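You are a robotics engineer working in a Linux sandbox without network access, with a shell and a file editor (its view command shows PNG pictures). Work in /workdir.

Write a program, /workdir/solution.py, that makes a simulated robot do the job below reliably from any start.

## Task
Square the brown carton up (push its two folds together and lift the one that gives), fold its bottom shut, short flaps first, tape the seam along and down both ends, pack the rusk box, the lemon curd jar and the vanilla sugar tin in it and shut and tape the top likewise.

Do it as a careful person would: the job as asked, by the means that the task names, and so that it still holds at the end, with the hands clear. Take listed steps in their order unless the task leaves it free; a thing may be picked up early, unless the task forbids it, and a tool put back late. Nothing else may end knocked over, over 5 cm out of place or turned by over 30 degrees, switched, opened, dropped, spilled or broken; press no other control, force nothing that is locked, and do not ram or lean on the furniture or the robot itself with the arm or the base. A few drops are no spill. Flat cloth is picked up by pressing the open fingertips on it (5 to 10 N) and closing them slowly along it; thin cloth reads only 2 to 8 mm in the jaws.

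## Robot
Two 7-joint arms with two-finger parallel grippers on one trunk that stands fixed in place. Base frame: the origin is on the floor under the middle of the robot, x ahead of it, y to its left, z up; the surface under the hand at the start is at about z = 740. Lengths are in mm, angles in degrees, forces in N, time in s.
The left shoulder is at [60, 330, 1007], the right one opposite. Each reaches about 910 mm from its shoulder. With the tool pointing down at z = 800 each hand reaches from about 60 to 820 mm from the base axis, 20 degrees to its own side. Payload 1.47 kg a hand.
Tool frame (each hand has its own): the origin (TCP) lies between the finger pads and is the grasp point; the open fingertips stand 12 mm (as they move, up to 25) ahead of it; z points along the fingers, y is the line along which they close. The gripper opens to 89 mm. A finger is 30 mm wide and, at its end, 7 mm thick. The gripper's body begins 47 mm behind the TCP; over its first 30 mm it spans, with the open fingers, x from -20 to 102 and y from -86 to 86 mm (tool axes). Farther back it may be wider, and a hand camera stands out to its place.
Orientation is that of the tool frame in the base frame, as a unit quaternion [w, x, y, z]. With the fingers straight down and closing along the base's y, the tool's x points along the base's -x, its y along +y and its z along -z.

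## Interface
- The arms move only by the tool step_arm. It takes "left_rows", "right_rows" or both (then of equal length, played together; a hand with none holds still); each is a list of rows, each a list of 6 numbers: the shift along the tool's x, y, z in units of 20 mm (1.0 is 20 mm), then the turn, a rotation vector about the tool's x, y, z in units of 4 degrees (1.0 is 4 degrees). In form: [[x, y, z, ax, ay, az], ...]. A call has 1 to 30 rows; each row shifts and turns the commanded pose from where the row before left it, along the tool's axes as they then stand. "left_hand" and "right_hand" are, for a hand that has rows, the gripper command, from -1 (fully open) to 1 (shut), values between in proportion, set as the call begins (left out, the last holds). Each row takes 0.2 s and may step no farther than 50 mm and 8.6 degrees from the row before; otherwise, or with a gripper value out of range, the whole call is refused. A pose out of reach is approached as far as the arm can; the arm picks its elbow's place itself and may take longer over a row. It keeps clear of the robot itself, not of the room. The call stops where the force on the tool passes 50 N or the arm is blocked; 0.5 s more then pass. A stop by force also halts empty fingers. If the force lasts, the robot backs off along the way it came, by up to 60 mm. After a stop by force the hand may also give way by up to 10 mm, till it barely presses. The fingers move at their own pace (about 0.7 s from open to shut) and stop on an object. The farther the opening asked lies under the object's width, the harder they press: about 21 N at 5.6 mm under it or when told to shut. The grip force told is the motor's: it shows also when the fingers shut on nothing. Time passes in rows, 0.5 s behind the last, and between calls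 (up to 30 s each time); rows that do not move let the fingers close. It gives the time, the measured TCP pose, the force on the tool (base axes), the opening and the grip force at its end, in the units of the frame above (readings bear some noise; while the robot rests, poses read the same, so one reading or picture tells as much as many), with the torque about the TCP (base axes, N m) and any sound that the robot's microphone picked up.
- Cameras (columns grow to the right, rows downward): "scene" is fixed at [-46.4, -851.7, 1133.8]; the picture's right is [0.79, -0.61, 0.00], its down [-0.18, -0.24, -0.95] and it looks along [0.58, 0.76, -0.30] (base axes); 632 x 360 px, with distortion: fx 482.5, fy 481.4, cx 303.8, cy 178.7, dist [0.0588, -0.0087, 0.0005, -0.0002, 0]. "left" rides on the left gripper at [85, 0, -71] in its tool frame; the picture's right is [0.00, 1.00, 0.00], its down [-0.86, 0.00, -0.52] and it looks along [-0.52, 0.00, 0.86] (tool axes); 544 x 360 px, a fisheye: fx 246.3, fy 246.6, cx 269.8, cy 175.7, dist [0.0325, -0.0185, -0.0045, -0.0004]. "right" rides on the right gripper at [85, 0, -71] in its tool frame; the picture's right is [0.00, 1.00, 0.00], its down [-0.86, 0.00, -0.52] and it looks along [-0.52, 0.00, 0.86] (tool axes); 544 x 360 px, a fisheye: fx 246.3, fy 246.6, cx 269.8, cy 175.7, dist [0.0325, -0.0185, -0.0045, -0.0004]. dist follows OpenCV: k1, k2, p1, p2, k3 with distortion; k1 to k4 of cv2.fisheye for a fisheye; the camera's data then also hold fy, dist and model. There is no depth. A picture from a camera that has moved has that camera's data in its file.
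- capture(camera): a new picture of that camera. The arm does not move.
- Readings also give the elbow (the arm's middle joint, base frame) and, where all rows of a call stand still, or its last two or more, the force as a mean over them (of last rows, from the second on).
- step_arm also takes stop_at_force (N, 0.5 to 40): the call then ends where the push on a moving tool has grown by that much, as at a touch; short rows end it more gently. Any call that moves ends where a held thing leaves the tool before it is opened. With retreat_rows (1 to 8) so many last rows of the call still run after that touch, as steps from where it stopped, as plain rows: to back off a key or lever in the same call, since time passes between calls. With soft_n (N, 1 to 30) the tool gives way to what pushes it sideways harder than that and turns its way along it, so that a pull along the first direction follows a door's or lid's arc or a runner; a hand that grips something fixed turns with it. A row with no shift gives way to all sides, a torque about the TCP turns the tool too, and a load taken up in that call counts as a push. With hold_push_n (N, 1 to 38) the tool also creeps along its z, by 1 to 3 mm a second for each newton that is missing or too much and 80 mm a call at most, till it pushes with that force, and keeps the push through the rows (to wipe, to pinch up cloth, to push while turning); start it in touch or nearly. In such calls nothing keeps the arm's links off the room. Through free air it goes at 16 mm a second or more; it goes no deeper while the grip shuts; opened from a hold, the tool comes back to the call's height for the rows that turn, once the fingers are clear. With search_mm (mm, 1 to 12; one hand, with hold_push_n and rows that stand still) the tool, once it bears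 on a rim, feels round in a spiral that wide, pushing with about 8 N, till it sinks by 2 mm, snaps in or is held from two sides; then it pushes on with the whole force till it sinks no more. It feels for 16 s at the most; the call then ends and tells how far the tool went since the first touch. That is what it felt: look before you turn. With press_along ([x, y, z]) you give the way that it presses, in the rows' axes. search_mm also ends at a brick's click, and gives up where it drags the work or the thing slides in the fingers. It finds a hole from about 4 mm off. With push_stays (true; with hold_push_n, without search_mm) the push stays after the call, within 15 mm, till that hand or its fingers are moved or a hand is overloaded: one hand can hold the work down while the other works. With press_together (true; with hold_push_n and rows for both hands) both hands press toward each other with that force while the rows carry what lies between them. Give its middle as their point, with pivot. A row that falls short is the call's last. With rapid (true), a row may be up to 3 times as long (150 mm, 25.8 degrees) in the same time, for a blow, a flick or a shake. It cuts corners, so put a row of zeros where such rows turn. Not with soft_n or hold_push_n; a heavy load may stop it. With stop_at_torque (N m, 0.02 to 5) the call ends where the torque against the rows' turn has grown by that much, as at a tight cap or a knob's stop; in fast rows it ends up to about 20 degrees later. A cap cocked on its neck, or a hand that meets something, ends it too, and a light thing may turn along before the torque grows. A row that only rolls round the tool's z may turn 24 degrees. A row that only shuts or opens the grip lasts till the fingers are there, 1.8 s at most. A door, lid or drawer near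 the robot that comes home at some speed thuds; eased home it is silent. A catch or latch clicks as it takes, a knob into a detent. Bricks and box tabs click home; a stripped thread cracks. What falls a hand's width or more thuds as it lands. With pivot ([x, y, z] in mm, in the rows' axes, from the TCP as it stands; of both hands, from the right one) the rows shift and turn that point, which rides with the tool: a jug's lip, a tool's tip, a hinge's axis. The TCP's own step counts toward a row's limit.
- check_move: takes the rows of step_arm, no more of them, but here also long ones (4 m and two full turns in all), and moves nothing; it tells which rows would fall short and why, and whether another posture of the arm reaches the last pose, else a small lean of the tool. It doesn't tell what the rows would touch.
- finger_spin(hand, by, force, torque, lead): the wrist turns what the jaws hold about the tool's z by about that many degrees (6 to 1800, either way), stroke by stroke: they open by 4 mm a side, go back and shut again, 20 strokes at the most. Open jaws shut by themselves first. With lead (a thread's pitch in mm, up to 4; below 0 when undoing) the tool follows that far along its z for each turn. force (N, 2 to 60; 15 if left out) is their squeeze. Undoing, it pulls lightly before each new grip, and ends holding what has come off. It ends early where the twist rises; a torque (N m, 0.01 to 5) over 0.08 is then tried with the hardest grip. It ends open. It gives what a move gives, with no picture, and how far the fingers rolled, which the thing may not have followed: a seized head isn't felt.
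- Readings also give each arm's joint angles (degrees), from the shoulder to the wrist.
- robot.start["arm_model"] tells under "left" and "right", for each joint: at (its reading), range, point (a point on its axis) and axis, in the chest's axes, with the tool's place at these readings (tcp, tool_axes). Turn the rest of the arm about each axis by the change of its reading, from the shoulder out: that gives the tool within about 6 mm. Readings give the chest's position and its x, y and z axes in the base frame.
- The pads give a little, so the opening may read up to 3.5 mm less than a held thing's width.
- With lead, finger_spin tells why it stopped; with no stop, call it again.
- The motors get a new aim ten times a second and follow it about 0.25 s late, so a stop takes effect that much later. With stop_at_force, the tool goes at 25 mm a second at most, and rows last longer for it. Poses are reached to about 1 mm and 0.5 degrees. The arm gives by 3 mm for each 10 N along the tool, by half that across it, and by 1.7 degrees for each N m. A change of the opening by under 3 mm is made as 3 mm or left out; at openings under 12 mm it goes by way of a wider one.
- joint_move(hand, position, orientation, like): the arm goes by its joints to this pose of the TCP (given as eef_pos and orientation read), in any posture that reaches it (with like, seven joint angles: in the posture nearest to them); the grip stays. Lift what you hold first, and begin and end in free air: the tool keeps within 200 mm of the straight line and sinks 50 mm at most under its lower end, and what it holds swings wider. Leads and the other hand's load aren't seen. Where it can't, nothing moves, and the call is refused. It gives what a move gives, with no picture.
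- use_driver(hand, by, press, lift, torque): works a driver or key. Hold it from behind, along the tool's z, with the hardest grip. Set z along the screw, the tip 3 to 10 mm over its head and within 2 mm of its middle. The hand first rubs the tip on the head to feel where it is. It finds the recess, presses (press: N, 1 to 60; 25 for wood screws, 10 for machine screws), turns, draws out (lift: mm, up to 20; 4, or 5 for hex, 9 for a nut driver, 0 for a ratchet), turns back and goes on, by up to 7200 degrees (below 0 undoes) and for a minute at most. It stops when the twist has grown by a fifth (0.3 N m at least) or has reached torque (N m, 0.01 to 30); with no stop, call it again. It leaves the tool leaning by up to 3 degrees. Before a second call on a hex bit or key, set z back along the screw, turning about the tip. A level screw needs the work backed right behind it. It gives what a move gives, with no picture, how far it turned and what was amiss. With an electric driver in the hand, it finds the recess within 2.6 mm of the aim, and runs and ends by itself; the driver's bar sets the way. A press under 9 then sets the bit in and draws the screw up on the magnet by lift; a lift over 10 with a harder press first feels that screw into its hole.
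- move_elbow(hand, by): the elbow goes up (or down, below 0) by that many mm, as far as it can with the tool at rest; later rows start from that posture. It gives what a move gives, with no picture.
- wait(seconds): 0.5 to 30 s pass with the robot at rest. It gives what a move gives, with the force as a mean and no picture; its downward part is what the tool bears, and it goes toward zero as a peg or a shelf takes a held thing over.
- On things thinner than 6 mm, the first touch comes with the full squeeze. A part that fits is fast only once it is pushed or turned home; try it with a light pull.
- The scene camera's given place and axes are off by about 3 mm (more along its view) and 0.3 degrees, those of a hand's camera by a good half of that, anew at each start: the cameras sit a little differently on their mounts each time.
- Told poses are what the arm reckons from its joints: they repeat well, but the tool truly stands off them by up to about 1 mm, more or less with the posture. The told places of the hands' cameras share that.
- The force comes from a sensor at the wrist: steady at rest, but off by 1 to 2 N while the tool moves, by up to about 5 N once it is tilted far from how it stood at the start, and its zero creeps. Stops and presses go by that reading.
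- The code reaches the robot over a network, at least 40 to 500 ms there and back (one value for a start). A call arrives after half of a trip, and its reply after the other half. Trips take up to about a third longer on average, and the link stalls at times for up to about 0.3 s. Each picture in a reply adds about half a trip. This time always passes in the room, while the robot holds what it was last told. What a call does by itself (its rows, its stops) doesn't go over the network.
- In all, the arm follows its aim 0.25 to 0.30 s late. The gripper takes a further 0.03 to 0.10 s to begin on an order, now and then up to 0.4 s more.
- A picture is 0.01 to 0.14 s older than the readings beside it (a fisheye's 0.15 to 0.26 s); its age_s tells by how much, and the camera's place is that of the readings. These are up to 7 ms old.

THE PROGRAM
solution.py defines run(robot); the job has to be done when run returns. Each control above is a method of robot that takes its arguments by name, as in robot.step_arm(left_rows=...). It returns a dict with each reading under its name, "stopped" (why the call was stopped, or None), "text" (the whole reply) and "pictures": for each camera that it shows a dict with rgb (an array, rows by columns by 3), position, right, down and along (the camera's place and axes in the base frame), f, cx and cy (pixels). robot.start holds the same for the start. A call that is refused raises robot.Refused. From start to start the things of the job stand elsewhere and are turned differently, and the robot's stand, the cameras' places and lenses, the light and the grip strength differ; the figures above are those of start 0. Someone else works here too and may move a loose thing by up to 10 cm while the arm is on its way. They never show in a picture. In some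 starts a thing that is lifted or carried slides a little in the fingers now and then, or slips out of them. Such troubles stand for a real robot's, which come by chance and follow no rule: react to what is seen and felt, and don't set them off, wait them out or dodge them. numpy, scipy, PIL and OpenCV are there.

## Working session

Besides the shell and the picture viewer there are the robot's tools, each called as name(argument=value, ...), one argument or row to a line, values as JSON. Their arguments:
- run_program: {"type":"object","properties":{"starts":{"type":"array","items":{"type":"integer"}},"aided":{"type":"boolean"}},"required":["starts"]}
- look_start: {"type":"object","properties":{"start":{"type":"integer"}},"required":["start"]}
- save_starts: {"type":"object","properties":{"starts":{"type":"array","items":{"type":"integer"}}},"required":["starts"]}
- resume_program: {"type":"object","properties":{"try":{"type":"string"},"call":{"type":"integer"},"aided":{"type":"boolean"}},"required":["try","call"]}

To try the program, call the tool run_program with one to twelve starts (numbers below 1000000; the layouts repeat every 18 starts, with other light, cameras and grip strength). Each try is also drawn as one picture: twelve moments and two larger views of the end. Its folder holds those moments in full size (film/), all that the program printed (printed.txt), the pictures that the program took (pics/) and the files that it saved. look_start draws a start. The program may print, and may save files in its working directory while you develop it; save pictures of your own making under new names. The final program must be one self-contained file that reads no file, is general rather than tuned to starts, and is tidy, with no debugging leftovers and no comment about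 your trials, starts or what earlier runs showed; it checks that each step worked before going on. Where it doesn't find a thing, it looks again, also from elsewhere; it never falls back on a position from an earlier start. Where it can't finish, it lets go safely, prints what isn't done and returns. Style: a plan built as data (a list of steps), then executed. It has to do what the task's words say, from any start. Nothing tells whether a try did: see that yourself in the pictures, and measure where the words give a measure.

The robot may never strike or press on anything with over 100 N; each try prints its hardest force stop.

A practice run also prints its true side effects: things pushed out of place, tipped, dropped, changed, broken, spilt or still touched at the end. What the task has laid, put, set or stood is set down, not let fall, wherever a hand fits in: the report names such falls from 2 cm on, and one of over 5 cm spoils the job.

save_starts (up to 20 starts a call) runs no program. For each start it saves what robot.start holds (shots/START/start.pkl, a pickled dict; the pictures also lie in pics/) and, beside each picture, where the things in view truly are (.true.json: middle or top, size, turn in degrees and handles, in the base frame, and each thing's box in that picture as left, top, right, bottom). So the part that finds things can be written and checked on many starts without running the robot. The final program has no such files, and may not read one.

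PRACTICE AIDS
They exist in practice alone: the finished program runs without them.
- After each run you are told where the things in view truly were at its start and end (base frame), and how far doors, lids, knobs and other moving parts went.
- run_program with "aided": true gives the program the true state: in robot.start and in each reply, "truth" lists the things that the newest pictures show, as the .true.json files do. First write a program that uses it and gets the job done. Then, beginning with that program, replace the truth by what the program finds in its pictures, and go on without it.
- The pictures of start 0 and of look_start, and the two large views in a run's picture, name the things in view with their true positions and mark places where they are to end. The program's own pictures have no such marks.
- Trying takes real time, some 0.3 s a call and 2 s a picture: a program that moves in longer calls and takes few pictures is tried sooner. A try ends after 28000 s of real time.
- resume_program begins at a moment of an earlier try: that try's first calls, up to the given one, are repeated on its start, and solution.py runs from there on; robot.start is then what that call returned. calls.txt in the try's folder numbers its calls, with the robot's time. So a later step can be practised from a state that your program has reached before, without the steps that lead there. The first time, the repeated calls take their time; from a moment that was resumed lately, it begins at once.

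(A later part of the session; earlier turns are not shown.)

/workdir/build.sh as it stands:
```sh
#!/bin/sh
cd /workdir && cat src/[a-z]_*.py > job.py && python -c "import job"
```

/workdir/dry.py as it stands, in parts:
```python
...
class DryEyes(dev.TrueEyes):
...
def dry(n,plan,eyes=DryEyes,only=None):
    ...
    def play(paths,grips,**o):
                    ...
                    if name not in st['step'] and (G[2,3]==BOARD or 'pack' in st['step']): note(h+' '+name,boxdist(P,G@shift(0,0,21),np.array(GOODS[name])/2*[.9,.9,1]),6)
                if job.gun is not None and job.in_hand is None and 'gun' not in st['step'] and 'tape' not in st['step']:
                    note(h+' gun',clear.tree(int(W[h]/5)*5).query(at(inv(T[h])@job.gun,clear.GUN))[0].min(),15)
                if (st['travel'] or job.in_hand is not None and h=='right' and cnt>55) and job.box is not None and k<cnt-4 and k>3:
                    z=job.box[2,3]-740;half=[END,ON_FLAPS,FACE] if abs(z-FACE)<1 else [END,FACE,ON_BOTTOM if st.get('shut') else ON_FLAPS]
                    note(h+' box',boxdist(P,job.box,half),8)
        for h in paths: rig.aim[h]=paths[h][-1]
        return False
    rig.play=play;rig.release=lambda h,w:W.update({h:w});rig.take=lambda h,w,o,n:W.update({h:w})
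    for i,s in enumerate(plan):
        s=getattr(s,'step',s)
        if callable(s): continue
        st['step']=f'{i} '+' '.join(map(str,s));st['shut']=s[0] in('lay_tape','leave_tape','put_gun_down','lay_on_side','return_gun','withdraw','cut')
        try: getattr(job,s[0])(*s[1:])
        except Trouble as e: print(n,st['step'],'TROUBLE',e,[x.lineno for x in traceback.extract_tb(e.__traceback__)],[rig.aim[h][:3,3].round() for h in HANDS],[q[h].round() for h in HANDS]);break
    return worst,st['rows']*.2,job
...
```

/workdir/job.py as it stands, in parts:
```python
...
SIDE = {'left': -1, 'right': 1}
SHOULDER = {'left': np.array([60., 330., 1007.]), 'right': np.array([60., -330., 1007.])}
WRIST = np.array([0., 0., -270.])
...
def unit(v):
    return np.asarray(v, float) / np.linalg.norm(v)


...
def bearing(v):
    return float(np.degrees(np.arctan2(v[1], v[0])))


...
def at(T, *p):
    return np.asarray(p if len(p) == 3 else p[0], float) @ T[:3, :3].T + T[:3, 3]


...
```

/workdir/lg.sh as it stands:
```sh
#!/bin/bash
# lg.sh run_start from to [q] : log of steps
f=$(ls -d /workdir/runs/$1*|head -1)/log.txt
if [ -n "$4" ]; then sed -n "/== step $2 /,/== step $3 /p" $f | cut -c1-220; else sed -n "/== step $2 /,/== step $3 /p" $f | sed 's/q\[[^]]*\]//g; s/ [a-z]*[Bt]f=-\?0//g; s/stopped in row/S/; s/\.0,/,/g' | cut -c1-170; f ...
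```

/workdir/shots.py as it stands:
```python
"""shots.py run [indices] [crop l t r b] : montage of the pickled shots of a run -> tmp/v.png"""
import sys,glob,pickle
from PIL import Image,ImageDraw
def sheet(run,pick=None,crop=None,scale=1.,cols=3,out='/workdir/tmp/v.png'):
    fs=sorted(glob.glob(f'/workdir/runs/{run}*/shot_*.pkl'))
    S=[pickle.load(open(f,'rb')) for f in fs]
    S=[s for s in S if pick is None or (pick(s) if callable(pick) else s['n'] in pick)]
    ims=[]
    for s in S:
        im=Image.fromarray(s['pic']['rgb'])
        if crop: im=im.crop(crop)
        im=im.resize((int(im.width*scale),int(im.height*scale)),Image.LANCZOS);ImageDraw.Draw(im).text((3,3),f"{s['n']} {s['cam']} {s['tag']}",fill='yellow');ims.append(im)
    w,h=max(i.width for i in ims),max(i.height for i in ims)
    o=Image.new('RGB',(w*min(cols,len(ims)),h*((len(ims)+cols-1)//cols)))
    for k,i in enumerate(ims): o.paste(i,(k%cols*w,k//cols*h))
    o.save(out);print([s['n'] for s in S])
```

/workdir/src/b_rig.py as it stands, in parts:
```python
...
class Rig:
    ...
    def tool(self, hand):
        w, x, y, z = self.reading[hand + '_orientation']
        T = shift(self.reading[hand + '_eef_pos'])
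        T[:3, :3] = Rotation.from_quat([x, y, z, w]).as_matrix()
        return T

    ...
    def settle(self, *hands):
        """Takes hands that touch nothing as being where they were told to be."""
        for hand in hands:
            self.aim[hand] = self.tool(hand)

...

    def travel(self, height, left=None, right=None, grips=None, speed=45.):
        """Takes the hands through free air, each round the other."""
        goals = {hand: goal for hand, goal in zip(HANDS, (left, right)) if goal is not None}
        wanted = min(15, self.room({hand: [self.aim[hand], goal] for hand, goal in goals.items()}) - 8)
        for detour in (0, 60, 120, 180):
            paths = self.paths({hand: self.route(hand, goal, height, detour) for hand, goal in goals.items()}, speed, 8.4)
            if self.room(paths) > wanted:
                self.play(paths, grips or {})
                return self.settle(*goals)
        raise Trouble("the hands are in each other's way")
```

run_program(
  starts=[3,16],
  aided=true,
)

```text
start 3: the program ran to its end; ended at 787 s after 296 calls; force stops 0; side effects: none; picture: runs/054_start3/film.png
truly, at the start (base frame, mm): brown carton middle [421.0, -54.0, 742.0], turned -94.0 degrees; rusk box middle [457.0, 310.0, 770.0], turned -50.0 degrees; brown carton inside top [376.0, -51.0, 818.0], turned -94.0 degrees; lemon curd jar middle [379.0, 264.0, 772.0], turned -53.0 degrees; vanilla sugar tin middle [319.0, 193.0, 770.0], turned -53.0 degrees; brown carton back wall middle [411.0, -204.0, 751.0], turned to 178.0 degrees (shut 90.0, open 0.0); brown carton back top flap middle [499.0, -209.0, 751.0], turned to 0.0 degrees (shut 90.0, open 0.0); brown carton front top flap middle [509.0, -60.0, 742.0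], turned to 0.0 degrees (shut 90.0, open 0.0); brown carton left wall middle [423.0, -19.0, 748.0], turned to 2.0 degrees (shut 90.0, open 0.0); brown carton left top flap middle [508.0, -25.0, 748.0], turned to 0.0 degrees (shut 90.0, open 0.0); brown carton back bottom flap middle [322.0, -198.0, 751.0], turned to 0.0 degrees (shut 90.0, open 0.0); gift board middle [385.0, 256.0, 745.0], turned -53.0 degrees; brown carton front bottom flap middle [332.0, -48.0, 742.0], turned to 0.0 degrees (shut 90.0, open 0.0); brown carton left bottom flap middle [338.0, -13.0, 748.0], turned to 0.0 degrees (shut 90.0, open 0.0); red tape gun middle [416.0, -454.0, 769.0], turned 15.0 degrees; carton leaflet middle [736.0, 146.0, 873.0], turned -97.0 degrees
truly, at the end (base frame, mm): brown carton middle [493.0, -178.0, 792.0], turned -95.0 degrees; red tape gun middle [417.0, -454.0, 769.0], turned 14.0 degrees; brown carton right top flap middle [412.0, -242.0, 839.0], turned to 89.9 degrees (shut 90.0, open 0.0); brown carton right wall middle [407.0, -280.0, 792.0], turned to 92.3 degrees (shut 90.0, open 0.0); checked napkin middle [525.0, -694.0, 758.0], its own corners [[562.0, -661.0, 741.0], [621.0, -752.0, 741.0], [537.0, -791.0, 741.0], [395.0, -585.0, 741.0]], 28% lying open; gift board middle [385.0, 256.0, 745.0], turned -53.0 degrees; brown carton front top flap middle [455.0, -175.0, 843.0], turned to 90.1 degrees (shut 90.0, open 0.0); brown carton back top flap middle [379.0, -162.0, 843.0], turned to 90.2 degrees (shut 90.0, open 0.0); brown carton back wall middle [341.0, -158.0, 792.0], turned to 87.7 degrees (shut 90.0, open 0.0); brown carton left top flap middle [422.0, -95.0, 839.0], turned to 89.9 degrees (shut 90.0, open 0.0)
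truly, parts that move: brown carton back wall turns from 90 (shut) to 0 (open) degrees: 178 at the start, 45 to 178 on the way, 87.7 at the end; brown carton back top flap turns from 90 (shut) to 0 (open) degrees: 0 at the start, -96.1 to 90.4 on the way, 90.2 at the end; brown carton front top flap turns from 90 (shut) to 0 (open) degrees: 0 at the start, -95.5 to 90.3 on the way, 90.1 at the end; brown carton left wall turns from 90 (shut) to 0 (open) degrees: 2 at the start, 2 to 135 on the way, 92.3 at the end; brown carton left top flap turns from 90 (shut) to 0 (open) degrees: 0 at the start, 0 to 100.1 on the way, 89.9 at the end; brown carton back bottom flap turns from 90 (shut) to 0 (open) degrees: 0 at the start, -3 to 90.4 on the way, 90 at the end; brown carton front bottom flap turns from 90 (shut) to 0 (open) degrees: 0 at the start, 0 to 90.6 on the way, 90 at the end; brown carton left bottom flap turns from 90 (shut) to 0 (open) degrees: 0 at the start, 0 to 124.1 on the way, 89.7 at the end
== end 34 (resume call 296)
DROP the right hand lost what it held
DROP the right hand lost what it held

start 16: the program ran to its end; ended at 553 s after 206 calls; force stops 0; side effects: none; picture: runs/054_start16/film.png
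truly, at the start (base frame, mm): brown carton middle [458.0, -285.0, 742.0], turned -92.0 degrees; rusk box middle [511.0, -62.0, 770.0], turned -149.0 degrees; brown carton inside top [413.0, -284.0, 818.0], turned -92.0 degrees; lemon curd jar middle [478.0, 22.0, 772.0], turned -152.0 degrees; vanilla sugar tin middle [418.0, 93.0, 770.0], turned -152.0 degrees; brown carton back wall middle [452.0, -435.0, 751.0], turned to 178.0 degrees (shut 90.0, open 0.0); brown carton back bottom flap middle [364.0, -432.0, 751.0], turned to 0.0 degrees (shut 90.0, open 0.0); brown carton right wall middle [451.0, -470.0, 744.0], turned to 2.0 degrees (shut 90.0, open 0.0); brown carton right bottom flap middle [366.0, -467.0, 744.0], turned to -0.0 degrees (shut 90.0, open 0.0); brown carton back top flap middle [541.0, -438.0, 751.0], turned to 0.0 degrees (shut 90.0, open 0.0); brown carton right top flap middle [536.0, -473.0, 744.0], turned to -0.0 degrees (shut 90.0, open 0.0); brown carton front bottom flap middle [369.0, -282.0, 742.0], turned to 0.0 degrees (shut 90.0, open 0.0); gift board middle [469.0, 18.0, 745.0], turned -152.0 degrees; red tape gun middle [464.0, -637.0, 769.0], turned 12.0 degrees; brown carton left wall middle [459.0, -250.0, 748.0], turned to 2.0 degrees (shut 90.0, open 0.0); brown carton left bottom flap middle [374.0, -247.0, 748.0], turned to 0.0 degrees (shut 90.0, open 0.0)
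truly, at the end (base frame, mm): brown carton middle [497.0, -299.0, 792.0], turned -96.0 degrees; rusk box middle [424.0, -293.0, 764.0], turned 174.0 degrees; brown carton inside top [421.0, -291.0, 748.0], turned -96.0 degrees; lemon curd jar middle [403.0, -360.0, 770.0], turned -174.0 degrees; vanilla sugar tin middle [418.0, -219.0, 767.0], turned -153.0 degrees; brown carton front top flap middle [527.0, -303.0, 866.0], turned to -52.6 degrees (shut 90.0, open 0.0); brown carton back top flap middle [315.0, -274.0, 867.0], turned to -51.5 degrees (shut 90.0, open 0.0); brown carton left top flap middle [433.0, -177.0, 877.0], turned to 0.0 degrees (shut 90.0, open 0.0); brown carton front bottom flap middle [459.0, -295.0, 742.0], turned to 90.2 degrees (shut 90.0, open 0.0); brown carton right top flap middle [409.0, -399.0, 877.0], turned to -0.0 degrees (shut 90.0, open 0.0); brown carton left wall middle [433.0, -177.0, 792.0], turned to 92.3 degrees (shut 90.0, open 0.0); brown carton left bottom flap middle [427.0, -215.0, 746.0], turned to 89.8 degrees (shut 90.0, open 0.0); brown carton right wall middle [409.0, -399.0, 792.0], turned to 92.3 degrees (shut 90.0, open 0.0); brown carton right bottom flap middle [415.0, -362.0, 746.0], turned to 89.8 degrees (shut 90.0, open 0.0); brown carton back wall middle [345.0, -277.0, 792.0], turned to 87.7 degrees (shut 90.0, open 0.0); brown carton back bottom flap middle [383.0, -281.0, 742.0], turned to 90.1 degrees (shut 90.0, open 0.0)
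truly, parts that move: brown carton back wall turns from 90 (shut) to 0 (open) degrees: 178 at the start, 45 to 178 on the way, 87.7 at the end; brown carton back bottom flap turns from 90 (shut) to 0 (open) degrees: 0 at the start, -2.8 to 90.3 on the way, 90.1 at the end; brown carton right wall turns from 90 (shut) to 0 (open) degrees: 2 at the start, 2 to 135 on the way, 92.3 at the end; brown carton right bottom flap turns from 90 (shut) to 0 (open) degrees: -0 at the start, -0 to 141.8 on the way, 89.8 at the end; brown carton back top flap turns from 90 (shut) to 0 (open) degrees: 0 at the start, -94.3 to 5.7 on the way, -51.5 at the end; brown carton right top flap turns from 90 (shut) to 0 (open) degrees: -0 at the start, -0 to -0 on the way, -0 at the end; brown carton front bottom flap turns from 90 (shut) to 0 (open) degrees: 0 at the start, 0 to 90.8 on the way, 90.2 at the end; brown carton left wall turns from 90 (shut) to 0 (open) degrees: 2 at the start, 2 to 135 on the way, 92.3 at the end
== step 21 (resume call 199) ('bend_long_flaps', 'splayed', -47, 14, -18)
TROUBLE the left hand fell short by 145 mm and 16 degrees | clock: 551.2 left_eef_pos: [278.9, -124.9, 975.5] left_orientation: [0
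```

View /workdir/runs/054_start3/film.png

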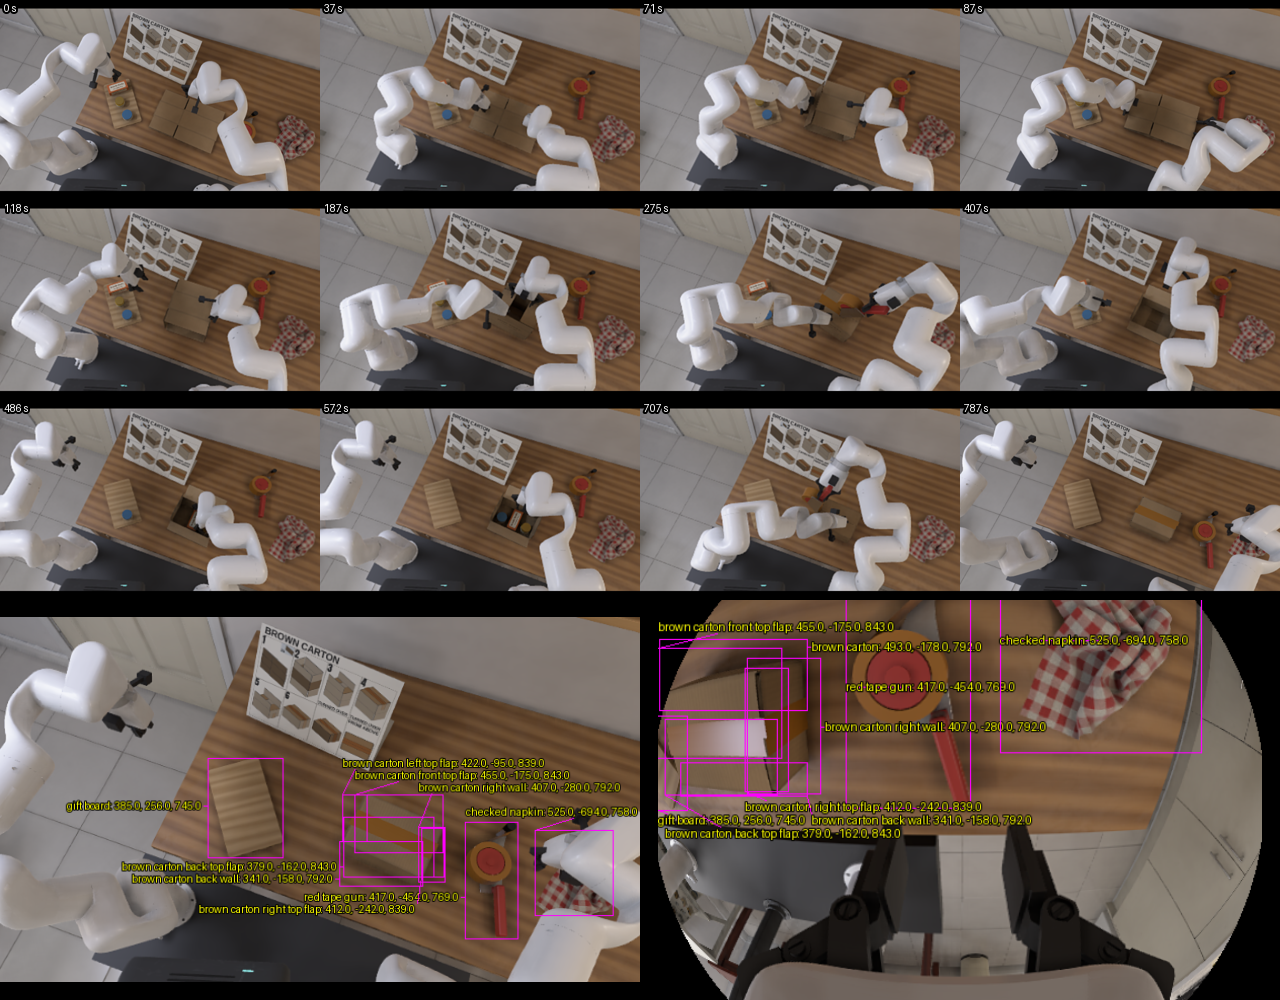

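```bash
cd /workdir; cp -r src tmp/src_054; ./lg.sh 054_start3 18 40 | cut -c1-140 | grep -v '^   off' | awk 'NR<200' | sed -n '/step 21/,$p'; ./lg.sh 054_start16 21 40 q | cut -c1-200
```

```text
== step 21 (resume call 220) ('bend_long_flaps', 'splayed', -47, 14, -18)
  #221 t572 step14 r:[ 398 -182 1064] F[0.3 0.1 1. ] w62  
   TRUE splayed [491, -177, 792.0] -96.0 90 bBf=90 btf=-52 bw=88 fBf=90 ftf=-52 lBf=90 lw=92 rBf=90 rw=92
  #223 t577 step15 r:[ 587 -161 901] F[ 0.2 -0.2 1.7] w0  
  #224 t582 step21 l:[ 248 -124 900] F[-0.8 0.3 -0.2] w0  
  #225 t589 step30 l:[ 339 -133 922] F[-1.5 -0.2 -0.3] w0  r:[ 496 -152 923] F[1.2 0.6 1.5] w0  
  #226 t591 step7 l:[ 303 -130 920] F[-0.4 0.3 -0.5] w0  r:[ 532 -157 920] F[0.2 0.4 1.1] w0  
  #227 t593 step4 l:[ 303 -129 990] F[-0.5 0.2 -0.5] w0  r:[ 532 -156 990] F[0.4 0.5 0.9] w0  
== step 22 (resume call 227) ('fold_short_flaps', 'open', 122)
  #228 t595 step7 l:[327 102 990] F[-0.3 -0.2 -0.9] w0  
  #229 t599 step14 r:[ 398 -183 1062] F[0.5 0.4 1.1] w0  
   TRUE open [491, -177, 792.0] -96.0 90 bBf=90 btf=1 bw=88 fBf=90 lw=92 rBf=90 rw=92
  #231 t605 step27 l:[430 -22 914] F[-0.2 -0.2 -0.5] w0  r:[ 398 -316 914] F[0.8 0. 0.9] w0  
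  #232 t612 step30 l:[ 422 -106 861] F[-0.4 -1.3 1.6] w0  r:[ 409 -231 861] F[0.4 1.7 2.4] w0  
  #233 t614 step7 l:[424 -90 899] F[-0.3 0.1 -0.4] w0  r:[ 407 -247 899] F[0.7 0.8 0.7] w0  
  #234 t616 step5 l:[428 -46 978] F[ 0.1 0.1 -0.7] w0  r:[ 402 -292 978] F[0.7 0.4 0.7] w0  
== step 23 (resume call 234) ('fold_long_flaps', 'top short', -7)
  #235 t618 step4 l:[442 90 979] F[-0.7 0.1 -0.4] w0  
  #236 t622 step14 r:[ 399 -182 1063] F[0.5 0.2 0.7] w0  
   TRUE top short [491, -179, 792.0] -96.0 90 bBf=90 btf=1 bw=88 lBf=90 ltf=62 lw=92 rBf=90 rtf=62 rw=92
  #238 t629 step30 l:[356 0 968] F[-0.3 0.1 -0.8] w0  r:[ 438 -237 989] F[0.4 0.4 1.1] w89  
  #239 t633 step13 l:[ 326 -110 962] F[-0.5 0.2 -0.4] w0  r:[ 450 -176 904] F[0.4 0.3 1.2] w89  
  #240 t636 step11 l:[ 327 -111 946] F[-0.4 0. -0.4] w0  r:[ 451 -175 849] F[0. 0.4 4.3] w89  
  #241 t637 step4 l:[ 328 -111 940] F[-0.5 0.1 -0.3] w0  
  #242 t638 step3 l:[ 328 -111 940] F[-0.8 1.1 2.6] w0  
  #243 t640 step3 l:[ 328 -111 939] F[-0.3 1.9 3.5] w0  
  #244 t641 step3 l:[ 328 -111 939] F[-0.4 1.2 4.4] w0  
   ! hands 19 at row 14/29 
  #245 t648 step29 l:[ 385 -112 870] F[-1.3 6.8 14.3] w0  
  #246 t650 step5 r:[ 450 -174 893] F[0.6 0.1 0.6] w89  
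  #247 t652 step9 r:[ 534 -272 922] F[ 0.5 -0.1 0.6] w0  
  #248 t658 step22 r:[ 436 -261 872] F[-3.7 0.3 14.2] w0  
  #249 t662 step21 l:[ 406 -197 870] F[-1.7 2.1 5.5] w0  
  #250 t665 step7 r:[ 463 -295 937] F[-0.2 0.2 0.6] w0  
== step 24 (resume call 250) ('lay_tape',)
  #251 t667 step8 r:[ 418 -262 1025] F[0.7 0.3 0.7] w0  
   TRUE shut [491, -179, 792.0] -96.0 90 bBf=90 btf=90 bw=88 fBf=90 ftf=88 lBf=90 ltf=90 lw=92 rBf=90 rtf=90 rw=92
  #253 t671 step14 r:[ 636 -486 900] F[0.4 0.3 0.7] w0  
  #255 t675 step10 r:[ 661 -498 784] F[0.5 1.1 0.7] w44  
  #256 t678 step12 r:[ 660 -497 768] F[-0.5 0.6 3.7] w44  S 11 (right hand): the force on the tool changed by as much as was asked; the
  #257 t680 step1 r:[ 660 -497 768] F[-1. 1.8 4.4] w22  
  #258 t681 step5 r:[ 660 -497 801] F[ 0.7 1.1 -3.4] w22  
   ! hands 64 at row 38/41 gun-left 23 at 34
  #259 t688 step30 r:[ 442 -260 1069] F[ 0.2 -0.5 -3.1] w22  
  #260 t691 step11 r:[ 437 -26 1062] F[ 0.3 0.5 -3.1] w22  
  #261 t694 step9 l:[ 407 -198 870] F[-2.4 3.2 9.8] w0  r:[426 -27 981] F[ 0. 0.5 -3.3] w22  
  #262 t696 step7 r:[428 -39 986] F[ 0.4 1.2 -3.5] w22  
  #263 t697 step3 r:[428 -41 986] F[ 0.2 2.7 -3.3] w22  
  #264 t699 step3 r:[427 -42 987] F[ 0.7 3.3 -3.4] w22  
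  #265 t700 step3 r:[427 -42 986] F[ 0.9 3.8 -3.3] w22  
   ! hands 40 at row 30/30 gun-left 22 at 26
  #266 t707 step30 r:[ 423 -70 1056] F[ 0.3 0.6 -0.3] w22  
   ! hands 38 at row 0/3 gun-left 23 at 0
  #267 t708 step3 r:[ 423 -71 1056] F[0.5 1.2 4.6] w22  
   ! hands 35 at row 0/13 gun-left 17 at 4
  #268 t712 step13 l:[ 350 -136 870] F[-2.4 3.8 9.4] w0  
   ! hands 72 at row 0/50 gun-left 14 at 16
  #269 t718 step30 r:[ 401 -276 1040] F[0.5 1.4 6.6] w22  
  #270 t723 step20 r:[ 386 -407 999] F[-0.1 0.3 1.4] w22  
  #271 t728 step19 r:[ 384 -433 971] F[ 0.1 0.2 -3.9] w22  
  #272 t729 step4 r:[ 383 -429 971] F[-0.2 0. -3.6] w22  
  #273 t731 step3 r:[ 384 -427 971] F[ 0.1 -0.7 -3.8] w22  
  #274 t732 step3 r:[ 385 -426 971] F[-0.6 -2.4 -3. ] w22  
  #275 t733 step3 r:[ 384 -425 972] F[-0.3 -3.1 -3.2] w22  
== step 25 (resume call 275) ('last_leg',)
  #276 t737 step14 r:[ 385 -425 924] F[-0.5 -3.3 -2.5] w22  
== step 26 (resume call 276) peek
   TRUE [491, -179, 792.0] -96.0 90 bBf=90 btf=90 bw=88 fBf=90 ftf=90 lBf=90 ltf=90 lw=92 rtf=90 rw=92
== step 27 (resume call 276) ('cut', 38)
  #278 t740 step9 r:[ 390 -388 953] F[-0.9 -8.8 0.7] w22  
== step 28 (resume call 278) ('cut', 33)
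  #279 t742 step5 r:[ 392 -376 963] F[ -0.6 -13.9 5.5] w22  
== step 29 (resume call 279) ('leave_tape',)
  #280 t746 step21 r:[ 389 -391 1042] F[ 0. 0.2 -3.1] w22  
  #281 t750 step10 l:[369 -8 983] F[-0.5 -0.2 0. ] w0  
== step 30 (resume call 281) <lambda>
   TRUE [493, -178, 792.0] -95.0 90 bBf=90 btf=90 bw=88 fBf=90 ftf=90 lBf=90 ltf=90 lw=92 rtf=90 rw=92
   TRUE [493, -178, 792.0] -95.0 90 btf=90 bw=88 fBf=90 ftf=90 ltf=90 lw=92 rtf=90 rw=92
== step 31 (resume call 281) ('put_gun_down',)
  #284 t757 step28 r:[ 645 -497 802] F[ 0.3 0.8 -2.8] w22  
  #285 t760 step12 r:[ 644 -497 768] F[ 0.5 0.9 -1.1] w22  S 11 (right hand): the force on the tool changed by as much as was asked; the
  #286 t761 step1 r:[ 645 -497 769] F[1.1 0.9 2.5] w44  
  #287 t763 step2 r:[ 644 -496 838] F[0.6 1.1 1. ] w44  
== step 32 (resume call 287) ('return_gun',)
  #288 t765 step8 r:[ 637 -485 898] F[0.8 0.5 1.7] w44  
  #290 t768 step9 r:[ 644 -497 830] F[ 0.5 -0.2 2.4] w50  
  #291 t770 step5 r:[ 645 -497 769] F[0.5 0.5 1.9] w50  
  #292 t771 step1 r:[ 645 -497 769] F[0.1 0.7 2.7] w22  
  #293 t777 step20 r:[ 368 -484 770] F[0.9 0.6 0.8] w22  
  #294 t779 step1 r:[ 368 -484 770] F[0.4 0.5 1.3] w45  
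  #295 t780 step2 r:[ 367 -485 829] F[0.1 0.8 1.4] w45  
== step 33 (resume call 295) ('withdraw', 'left', 'right')
  #296 t786 step30 l:[ 401 501 1031] F[-0.1 0. -0.2] w0  r:[ 400 -500 1029] F[0.2 0.6 1.3] w45  
== end 34 (resume call 296)
== step 21 (resume call 199) ('bend_long_flaps', 'splayed', -47, 14, -18)
  #200 t542 step14 r:[ 405 -305 1064] F[-0.1 -0.7 -0.4] w62 q[-58 -41 44 124 27 88 -17] 
   TRUE splayed [497.0, -299.0, 792.0] -96.0 90 bBf=90 btf=-52 bw=88 fBf=90 ftf=-53 lBf=90 ltf=0 lw=92 rBf=90 rtf=-0 rw=92
   off prior [0. 0. 0.] 0.0
  #202 t547 step15 r:[ 592 -284 899] F[-0.2 -0.3 1. ] w0 q[-128 -53 107 86 46 94 72] 
  #203 t551 step21 l:[ 279 -125 976] F[ 0.1 -0.2 0. ] w0 q[ 34 -10 30 135 12 28 -22] 
TROUBLE the left hand fell short by 145 mm and 16 degrees | clock: 551.2 left_eef_pos: [278.9, -124.9, 975.5] left_orientation: [0.105, 0.761, -0.608, 0.201] left_force: [0.1, -0.2, 0.0] left_ft_torqu
   TRUE [497.0, -299.0, 792.0] -96.0 90 bBf=90 btf=-52 bw=88 fBf=90 ftf=-53 lBf=90 ltf=0 lw=92 rBf=90 rtf=-0 rw=92
   TRUE [497.0, -299.0, 792.0] -96.0 90 bBf=90 btf=-52 bw=88 fBf=90 ftf=-53 lBf=90 ltf=0 lw=92 rBf=90 rtf=-0 rw=92
   TRUE [497.0, -299.0, 792.0] -96.0 90 bBf=90 btf=-52 bw=88 fBf=90 ftf=-53 lBf=90 ltf=0 lw=92 rBf=90 rtf=-0 rw=92
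```

```bash
cd /workdir; cat arms.py | head -30; cat kin.py; python arms.py 054_start16 2>&1 | tail -15; python arms.py 054_start3 2>&1 | tail -12; ./lg.sh 054_start3 18 21 | grep -n 'DROP\|TRUE\|==' | cut -c1-150;  tail -3 runs/054_start16/calls.txt | cut -c1-300
```

```text
"""arms.py run : least distance between the arms' links in the logged states"""
import sys,re,pickle,numpy as np,kin
st=pickle.load(open('/workdir/shots/0/start.pkl','rb'));A={h[0]:kin.Arm(st,h) for h in('left','right')}
def chain(h,q):
    T,P,ax=A[h].fk(np.array(q,float));W=T[:3,3]-270*T[:3,2];e=P[3].copy()
    pts=[np.array([60,330*(1 if h=='l' else -1),1007.]),e,P[5],W,T[:3,3]-100*T[:3,2]]
    return np.vstack([np.linspace(a,b,12) for a,b in zip(pts,pts[1:])])
if __name__=='__main__':
  for run in sys.argv[1:]:
    import glob
    q={};step=''
    for l in open(glob.glob(f'/workdir/runs/{run}*/log.txt')[0]):
        if l.startswith('=='): step=l.strip()[3:60]
        for h,v in re.findall(r'([lr]):\[[^q]*q\[([^\]]*)\]',l): q[h]=[int(x) for x in v.split()]
        if len(q)==2 and l.startswith('  #'):
            D=np.linalg.norm(chain('l',q['l'])[:,None]-chain('r',q['r'])[None],axis=-1);i,j=np.unravel_index(D.argmin(),D.shape)
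            if D.min()<190: print(run,step,l.split()[0],round(D.min()),'L',round(i/12,1),'R',round(j/12,1))
from core import *
class Arm:
    def __init__(s,start,h):
        m=start['arm_model'][h];s.h=h
        C=shift(start['chest position']);C[:3,:3]=np.array(start['chest axes']).T
        s.q0=np.array(m['at']);s.lim=np.array(m['range']);s.pt=at(C,np.array(m['point']));s.ax=np.array(m['axis'])@C[:3,:3].T
        s.ax/=np.linalg.norm(s.ax,axis=1)[:,None]
        T=shift(m['tcp']);T[:3,:3]=Rot.from_matrix(np.array(m['tool_axes']).T).as_matrix();s.T0=C@T
        s.K=[np.cross(np.eye(3),a) for a in s.ax]
    def fk(s,q):
        R=np.eye(3);t=np.zeros(3);P=np.zeros((7,3));A=np.zeros((7,3))
        for i,a in enumerate(np.radians(q-s.q0)):
            P[i]=R@s.pt[i]+t;A[i]=R@s.ax[i];K=s.K[i]
            R=R@(np.eye(3)+np.sin(a)*K+(1-np.cos(a))*K@K);t=P[i]-R@s.pt[i]
        M=shift(t);M[:3,:3]=R
        return M@s.T0,P,A
    def ik(s,T,q,it=60,lift=0):
        q=np.array(q,float)
        for k in range(it):
            F,P,A=s.fk(q)
            e=np.r_[(T[:3,3]-F[:3,3])/300,Rot.from_matrix(T[:3,:3]@F[:3,:3].T).as_rotvec()]
            if np.linalg.norm(e)<1e-3 and (not lift or k>it-10): break
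            J=np.vstack([np.cross(A,F[:3,3]-P).T/300,A.T])
            Ji=J.T@np.linalg.inv(J@J.T+1e-3*np.eye(6));d=Ji@e
            if lift and k<=it-10:
                gz=np.r_[np.cross(A[:3],P[3]-P[:3])[:,2]/300,np.zeros(4)];d+=(np.eye(7)-Ji@J)@gz*lift
            d*=min(1,0.3/np.abs(d).max())
            q=np.clip(q+np.degrees(d),s.lim[:,0]+2,s.lim[:,1]-2)
        return q,gap(s.fk(q)[0],T)
054_start16 step 6 (resume call 72) ('fold_long_flaps', 'bottom short #78 164 L 3.8 R 1.8
054_start16 step 6 (resume call 72) ('fold_long_flaps', 'bottom short #79 165 L 3.8 R 1.8
054_start16 step 6 (resume call 72) ('fold_long_flaps', 'bottom short #80 165 L 3.8 R 1.8
054_start16 step 6 (resume call 72) ('fold_long_flaps', 'bottom short #81 163 L 3.8 R 1.8
054_start16 step 6 (resume call 72) ('fold_long_flaps', 'bottom short #82 165 L 3.9 R 3.9
054_start16 step 6 (resume call 72) ('fold_long_flaps', 'bottom short #83 174 L 3.9 R 3.9
054_start16 step 6 (resume call 72) ('fold_long_flaps', 'bottom short #86 167 L 3.9 R 3.9
054_start16 step 7 (resume call 87) ('lay_tape',) #98 184 L 2.9 R 1.3
054_start16 step 7 (resume call 87) ('lay_tape',) #99 187 L 2.9 R 1.2
054_start16 step 7 (resume call 87) ('lay_tape',) #101 189 L 2.9 R 1.2
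054_start16 step 7 (resume call 87) ('lay_tape',) #102 189 L 2.9 R 1.2
054_start16 step 7 (resume call 87) ('lay_tape',) #103 189 L 2.9 R 1.2
054_start16 step 17 (resume call 150) ('bend_long_flaps', 'open', 0,  #155 175 L 3.9 R 3.9
054_start16 step 17 (resume call 150) ('bend_long_flaps', 'open', 0,  #156 183 L 3.9 R 3.9
054_start16 step 21 (resume call 199) ('bend_long_flaps', 'splayed',  #203 120 L 3.6 R 0.9
054_start3 step 6 (resume call 71) ('fold_long_flaps', 'bottom short #76 189 L 3.9 R 3.8
054_start3 step 6 (resume call 71) ('fold_long_flaps', 'bottom short #82 173 L 3.9 R 3.9
054_start3 step 6 (resume call 71) ('fold_long_flaps', 'bottom short #83 171 L 3.9 R 3.9
054_start3 step 6 (resume call 71) ('fold_long_flaps', 'bottom short #86 166 L 3.9 R 3.9
054_start3 step 7 (resume call 87) ('lay_tape',) #98 189 L 3.2 R 1.3
054_start3 step 17 (resume call 147) ('bend_long_flaps', 'open', 0,  #152 173 L 3.9 R 3.9
054_start3 step 17 (resume call 147) ('bend_long_flaps', 'open', 0,  #153 175 L 3.9 R 3.9
054_start3 step 22 (resume call 227) ('fold_short_flaps', 'open', 12 #232 173 L 3.9 R 3.9
054_start3 step 23 (resume call 234) ('fold_long_flaps', 'top short' #245 169 L 3.9 R 3.9
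054_start3 step 23 (resume call 234) ('fold_long_flaps', 'top short' #246 173 L 3.9 R 3.9
054_start3 step 23 (resume call 234) ('fold_long_flaps', 'top short' #249 160 L 3.9 R 3.9
054_start3 step 24 (resume call 250) ('lay_tape',) #265 190 L 3.6 R 3.9
1:== step 18 (resume call 156) ('pack', 'rusk box')
4:   TRUE splayed [491, -177, 792.0] -96.0 90 bBf=90 btf=-52 bw=88 ftf=-52 lBf=90 lw=92 rBf=91 rw=92
17:== step 19 (resume call 171) ('pack', 'lemon curd jar')
20:   TRUE splayed [491, -177, 792.0] -96.0 90 btf=-52 bw=88 ftf=-52 lBf=90 lw=92 rBf=91 rw=92
34:== step 20 (resume call 187) ('pack', 'vanilla sugar tin')
36:   TRUE splayed [491, -177, 792.0] -96.0 90 bBf=90 btf=-52 bw=88 fBf=90 ftf=-52 lBf=90 lw=92 rBf=90 rw=92
44:DROP the right hand lost what it held
46:   TRUE splayed [491, -177, 792.0] -96.0 90 bBf=90 btf=-52 bw=88 fBf=90 ftf=-52 lBf=90 lw=92 rBf=90 rw=92
55:DROP the right hand lost what it held
57:   TRUE splayed [491, -177, 792.0] -96.0 90 bBf=90 btf=-52 bw=88 fBf=90 ftf=-52 lBf=90 lw=92 rBf=90 rw=92
69:== step 21 (resume call 220) ('bend_long_flaps', 'splayed', -47, 14, -18)
204 551.6 s capture
205 552.1 s capture
206 552.6 s capture
```

```bash
cd /workdir; ./lg.sh 054_start3 20 21 | cut -c1-150; ./lg.sh 054_start3 18 19 q | cut -c1-150 | sed -n '5,18p'; ./lg.sh 054_start16 17 18 q | cut -c1-190;  ./lg.sh 054_start16 20 21 q | cut -c1-150
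```

```text
== step 20 (resume call 187) ('pack', 'vanilla sugar tin')
  #188 t493 step14 r:[ 398 -181 1063] F[0.2 0.2 1. ] w58  
   TRUE splayed [491, -177, 792.0] -96.0 90 bBf=90 btf=-52 bw=88 fBf=90 ftf=-52 lBf=90 lw=92 rBf=90 rw=92
   off prior [0. 0. 0.] 0.0
  #190 t496 step8 l:[ 400 501 1030] F[ 0.1 0.1 -0.3] w58  
  #191 t500 step16 r:[320 188 868] F[-0.1 -0.4 0.7] w76  
  #193 t503 step8 r:[321 190 828] F[0.3 0.1 0.7] w76  
  #194 t505 step5 r:[321 190 793] F[0.3 0.3 0.8] w76  
  #195 t507 step1 r:[321 190 793] F[0.5 0.2 0.9] w55  
  #196 t512 step28 r:[386 -12 984] F[-0.1 0.3 0.2] w48  S 21 (right hand): the held thing left the tool; the commanded pose is now th
DROP the right hand lost what it held
  #197 t515 step14 r:[ 398 -182 1063] F[0.2 0.4 0.6] w48  
   TRUE splayed [491, -177, 792.0] -96.0 90 bBf=90 btf=-52 bw=88 fBf=90 ftf=-52 lBf=90 lw=92 rBf=90 rw=92
   off prior [0. 0. 0.] 0.0
  #199 t518 step8 l:[ 400 501 1030] F[-0.3 0.2 -0.8] w58  
  #200 t522 step16 r:[321 190 868] F[ 0.7 -0.1 0.3] w76  
  #202 t527 step20 r:[405 30 869] F[0.3 0.4 0.9] w76  
  #204 t531 step8 r:[405 30 829] F[0.2 0.6 1.3] w76  
  #205 t532 step5 r:[405 30 794] F[0.1 0.5 1.5] w76  
  #206 t534 step1 r:[405 30 795] F[0.1 0.1 4.2] w56  
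  #207 t536 step28 r:[404 31 896] F[0.6 0.6 1.4] w47  S 5 (right hand): the held thing left the tool; the commanded pose is now the
DROP the right hand lost what it held
  #208 t540 step15 r:[ 399 -182 1063] F[0.3 0.6 1. ] w47  
   TRUE splayed [491, -177, 792.0] -96.0 90 bBf=90 btf=-52 bw=88 fBf=90 ftf=-52 lBf=90 lw=92 rBf=90 rw=92
   off prior [0. 0. 0.] 0.0
  #210 t543 step8 l:[ 400 500 1030] F[-0.3 0.5 -0.8] w58  
  #211 t547 step16 r:[405 31 867] F[0.4 0.8 0.9] w76  
  #213 t550 step8 r:[407 25 829] F[0.7 0.7 1.2] w76  
  #214 t552 step5 r:[408 25 793] F[0.5 0.7 1.4] w76  
  #215 t554 step1 r:[408 25 793] F[0.7 0.5 1.5] w56  
  #216 t560 step28 r:[ 414 -101 942] F[ 0.5 0.4 -0.6] w56  
  #217 t563 step12 r:[ 413 -102 803] F[ 0.5 0.3 -0.1] w56  
  #218 t565 step10 r:[ 413 -102 800] F[0.5 0.1 0.6] w56  S 4 (right hand): the force on the tool changed by as much as was asked; the 
  #219 t566 step1 r:[ 413 -102 800] F[ 0.4 -0.2 0.8] w62  
  #220 t569 step11 r:[ 412 -102 961] F[ 0.6 -0.1 0.7] w62  
== step 21 (resume call 220) ('bend_long_flaps', 'splayed', -47, 14, -18)
   off prior [ -1.3 -11.4   0. ] 1.0
  #160 t415 step14 r:[ 399 -500 1030] F[-0.1 -0.1 0.8] w0 q[ 40 -36 -52 124 -28 81 -1] 
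  #161 t419 step10 l:[456 311 869] F[-0.3 0.1 -0.5] w72 q[ 24 -11 -25 148 9 34 -58] 
  #163 t422 step8 l:[458 310 829] F[ 0. 0. -0.7] w72 q[ 27 -4 -27 150 18 27 -65] 
  #164 t424 step5 l:[457 310 793] F[-0.6 0.1 -0.4] w72 q[ 28 3 -26 150 30 21 -76] 
  #165 t426 step1 l:[457 311 794] F[-0.7 0.4 -0.1] w51 q[ 28 3 -26 150 30 21 -76] 
  #166 t433 step30 l:[ 420 -129 984] F[-0.3 0.3 -1.4] w50 q[ 40 15 16 98 -16 59 54] 
  #167 t434 step4 l:[ 417 -169 936] F[-0.5 0.2 -1.5] w50 q[ 45 24 16 94 -20 56 63] 
  #168 t438 step12 l:[ 419 -169 799] F[-0.3 0.2 -1.3] w50 q[ 46 35 12 100 -26 40 69] 
  #169 t440 step10 l:[ 419 -169 789] F[-0.3 0. -0.1] w50 q[ 47 36 12 100 -27 39 69] stopped in row 8 (left hand): the force on the tool changed by as 
  #170 t441 step1 l:[ 419 -169 789] F[-0.2 0.3 -0.2] w58 q[ 47 36 12 100 -27 39 69] 
  #171 t444 step11 l:[ 418 -169 949] F[-0.1 -0.1 -1. ] w58 q[ 45 23 16 92 -19 58 61] 
== step 19 (resume call 171) ('pack', 'lemon curd jar')
== step 17 (resume call 150) ('bend_long_flaps', 'open', 0, -97, -40)
  #151 t400 step3 l:[499 -40 920] F[-0.2 -0.3 -0.8] w46 q[ 17 37 6 84 46 86 106] 
  #152 t405 step21 r:[ 409 -304 1063] F[-0.5 -0.5 -0.1] w44 q[-38 -31 33 124 16 83 -4] 
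   TRUE open [500.0, -302.0, 792.0] -96.0 90 bBf=90 btf=1 bw=88 fBf=90 ftf=1 lBf=90 ltf=0 lw=92 rtf=-0 rw=92
   off prior [ 2.6 -0.9  0. ] 1.0
  #154 t410 step14 r:[ 485 -274 930] F[-0.4 0. 0.9] w0 q[-52 11 61 114 -6 75 108] 
   ! hands 10 at row 24/32 
  #155 t417 step30 l:[ 374 -246 965] F[0.1 0.3 0.1] w0 q[ 40 19 22 107 -5 25 -22] 
  #156 t419 step2 l:[ 369 -253 928] F[ 0. -0.1 0.2] w0 q[ 43 23 20 109 -12 19 -23] 
  #157 t426 step30 l:[ 286 -243 869] F[ 2. -0.7 4.4] w0 q[ 57 21 10 121 -24 7 -4] r:[ 570 -285 862] F[-0.5 0.1 4. ] w0 q[-37 36 51 98 -24 74 117] 
  #158 t430 step13 l:[ 315 -245 918] F[ 0.1 0.1 -0.1] w0 q[ 48 18 18 117 -16 15 -15] r:[ 541 -282 920] F[-0.4 -0.2 0.5] w0 q[-43 27 56 102 -18 78 115] 
  #159 t432 step4 l:[ 316 -245 988] F[ 0.2 -0.2 0. ] w0 q[ 44 12 22 112 -9 25 -20] r:[ 541 -282 990] F[-0.7 -0.2 0.3] w0 q[-43 22 57 94 -14 88 113] 
== step 18 (resume call 159) ('pack', 'rusk box')
== step 20 (resume call 186) ('pack', 'vanilla sugar tin')
  #187 t507 step14 r:[ 404 -303 1063] F[-0.4 -0.9 -0.3] w58 q[-56 -40 43 124 26 87 -16] 
   TRUE splayed [497.0, -299.0, 792.0] -96.0 90 bBf=90 btf=-52 bw=88 fBf=90 ftf=-53 lBf=90 ltf=0 lw=92 rBf=90 rtf=-0 rw=92
   off prior [0. 0. 0.] 0.0
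  #189 t510 step8 l:[ 400 500 1030] F[ 0.2 -0.1 0.1] w0 q[ -7 -20 -17 126 -6 73 -21] 
  #190 t514 step16 r:[420 88 868] F[-0.6 0.3 0. ] w76 q[-75 -56 98 106 74 82 64] 
  #192 t518 step8 r:[421 89 829] F[-0.7 0. -0.2] w76 q[-76 -59 102 107 78 79 62] 
  #193 t519 step5 r:[420 90 794] F[-0.5 0.4 0. ] w76 q[-78 -61 105 108 81 76 60] 
  #194 t521 step1 r:[420 90 793] F[-0.7 0.1 0.1] w55 q[-77 -61 105 108 81 76 60] 
  #195 t528 step28 r:[ 418 -224 939] F[-0.4 0.5 -0.8] w55 q[-73 -41 67 131 50 86 35] 
  #196 t531 step12 r:[ 419 -222 804] F[-0.4 0.3 -0.8] w55 q[-88 -39 94 139 62 67 26] 
  #197 t534 step10 r:[ 420 -222 791] F[-0.5 0.3 0.5] w55 q[-90 -40 97 139 64 66 25] stopped in row 9 (right hand): the force on the tool changed by as
  #198 t535 step1 r:[ 420 -222 791] F[-0.4 0.1 0. ] w62 q[-90 -40 97 139 64 66 25] 
  #199 t538 step11 r:[ 419 -223 950] F[-0.8 0.1 0.1] w62 q[-72 -40 66 130 48 87 36] 
== step 21 (resume call 199) ('bend_long_flaps', 'splayed', -47, 14, -18)
```

```bash
cd /workdir; python - <<'E'
p='src/b_rig.py';s=open(p).read()
s=s.replace("""                self.play(paths, grips or {})
                return self.settle(*goals)
""","""                self.play(paths, grips or {})
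                for hand in goals:
                    self.tuck_elbow(hand)
                return self.settle(*goals)
""")
s=s.replace("""    def travel(self""","""    def tuck_elbow(self, hand):
        \"\"\"Lifts an elbow that has drifted over towards the other arm.\"\"\"
        along = unit(at(self.tool(hand), WRIST) - SHOULDER[hand])
        up = unit(Z - along * along[2])
        elbow = np.array(self.reading[hand + '_elbow']) - SHOULDER[hand]
        if hand not in self.holds and SIDE[hand] * bearing([elbow @ up, elbow @ np.cross(up, along)]) > 25:
            self.reading = self.robot.move_elbow(hand=hand, by=200)

    def travel(self""")
open(p,'w').write(s)
p='dry.py';s=open(p).read()
s=s.replace("rig.play=play;","rig.play=play;rig.tuck_elbow=lambda h:None;")
open(p,'w').write(s)
E
./build.sh; python -c "
import shots
shots.sheet('054_start3',lambda s:s['cam']=='right' and s['tag'].startswith(('box','flat','gun')),scale=0.72,cols=4)"; cat cam.py
```

```text
[3, 11, 18, 56, 67, 74, 89, 91, 128, 140, 150, 159, 174, 189, 198, 209, 222, 230, 237, 252, 254, 289]
import numpy as np, json, cv2
from PIL import Image
def load(path):
    d=json.load(open(path.replace('.png','.json')))
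    for k in ['position','right','down','along','dist']: d[k]=np.array(d[k],float)
    d['rgb']=np.array(Image.open(path).convert('RGB'))
    return d
def project(c,P):
    P=np.asarray(P,float);D=P-c['position']
    x,y,z=D@c['right'],D@c['down'],D@c['along']
    k=c['dist']
    if c['model']=='fisheye':
        r=np.hypot(x,y)+1e-9;t=np.arctan2(r,z);t2=t*t
        td=t*(1+k[0]*t2+k[1]*t2**2+k[2]*t2**3+k[3]*t2**4)
        td=np.where(t>1.35,10,td)
        u,v=x/r*td,y/r*td
    else:
        a,b=x/z,y/z;r2=a*a+b*b;s=1+k[0]*r2+k[1]*r2*r2+k[4]*r2**3
        u=a*s+2*k[2]*a*b+k[3]*(r2+2*a*a);v=b*s+k[2]*(r2+2*b*b)+2*k[3]*a*b
    return np.stack([c['cx']+c['f']*u,c['cy']+c['fy']*v],-1)
def rays(c,uv):
    uv=np.asarray(uv,float);u=(uv[...,0]-c['cx'])/c['f'];v=(uv[...,1]-c['cy'])/c['fy'];k=c['dist']
    if c['model']=='fisheye':
        td=np.hypot(u,v)+1e-9;t=td.copy()
        for _ in range(12):
            t2=t*t;t=td/(1+k[0]*t2+k[1]*t2**2+k[2]*t2**3+k[3]*t2**4)
        x,y,z=np.sin(t)*u/td,np.sin(t)*v/td,np.cos(t)
    else:
        x,y=u.copy(),v.copy()
        for _ in range(10):
            r2=x*x+y*y;s=1+k[0]*r2+k[1]*r2*r2;x,y=u/s,v/s
        z=np.ones_like(x)
    d=x[...,None]*c['right']+y[...,None]*c['down']+z[...,None]*c['along']
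    return d/np.linalg.norm(d,axis=-1,keepdims=True)
def hit(c,uv,z):
    d=rays(c,uv);return c['position']+d*((z-c['position'][2])/d[...,2])[...,None]
def plane(c,o,eu,ev,w,h,s=1.0):
    U,V=np.meshgrid(np.arange(w)*s,np.arange(h)*s)
    P=np.asarray(o,float)+U[...,None]*np.asarray(eu,float)+V[...,None]*np.asarray(ev,float)
    m=project(c,P).astype(np.float32)
    return cv2.remap(c['rgb'],m[...,0],m[...,1],cv2.INTER_CUBIC)
def tri(obs):
    A=np.zeros((3,3));b=np.zeros(3)
    for c,uv in obs:
        d=rays(c,uv);M=np.eye(3)-np.outer(d,d);A+=M;b+=M@c['position']
    return np.linalg.solve(A,b)
```

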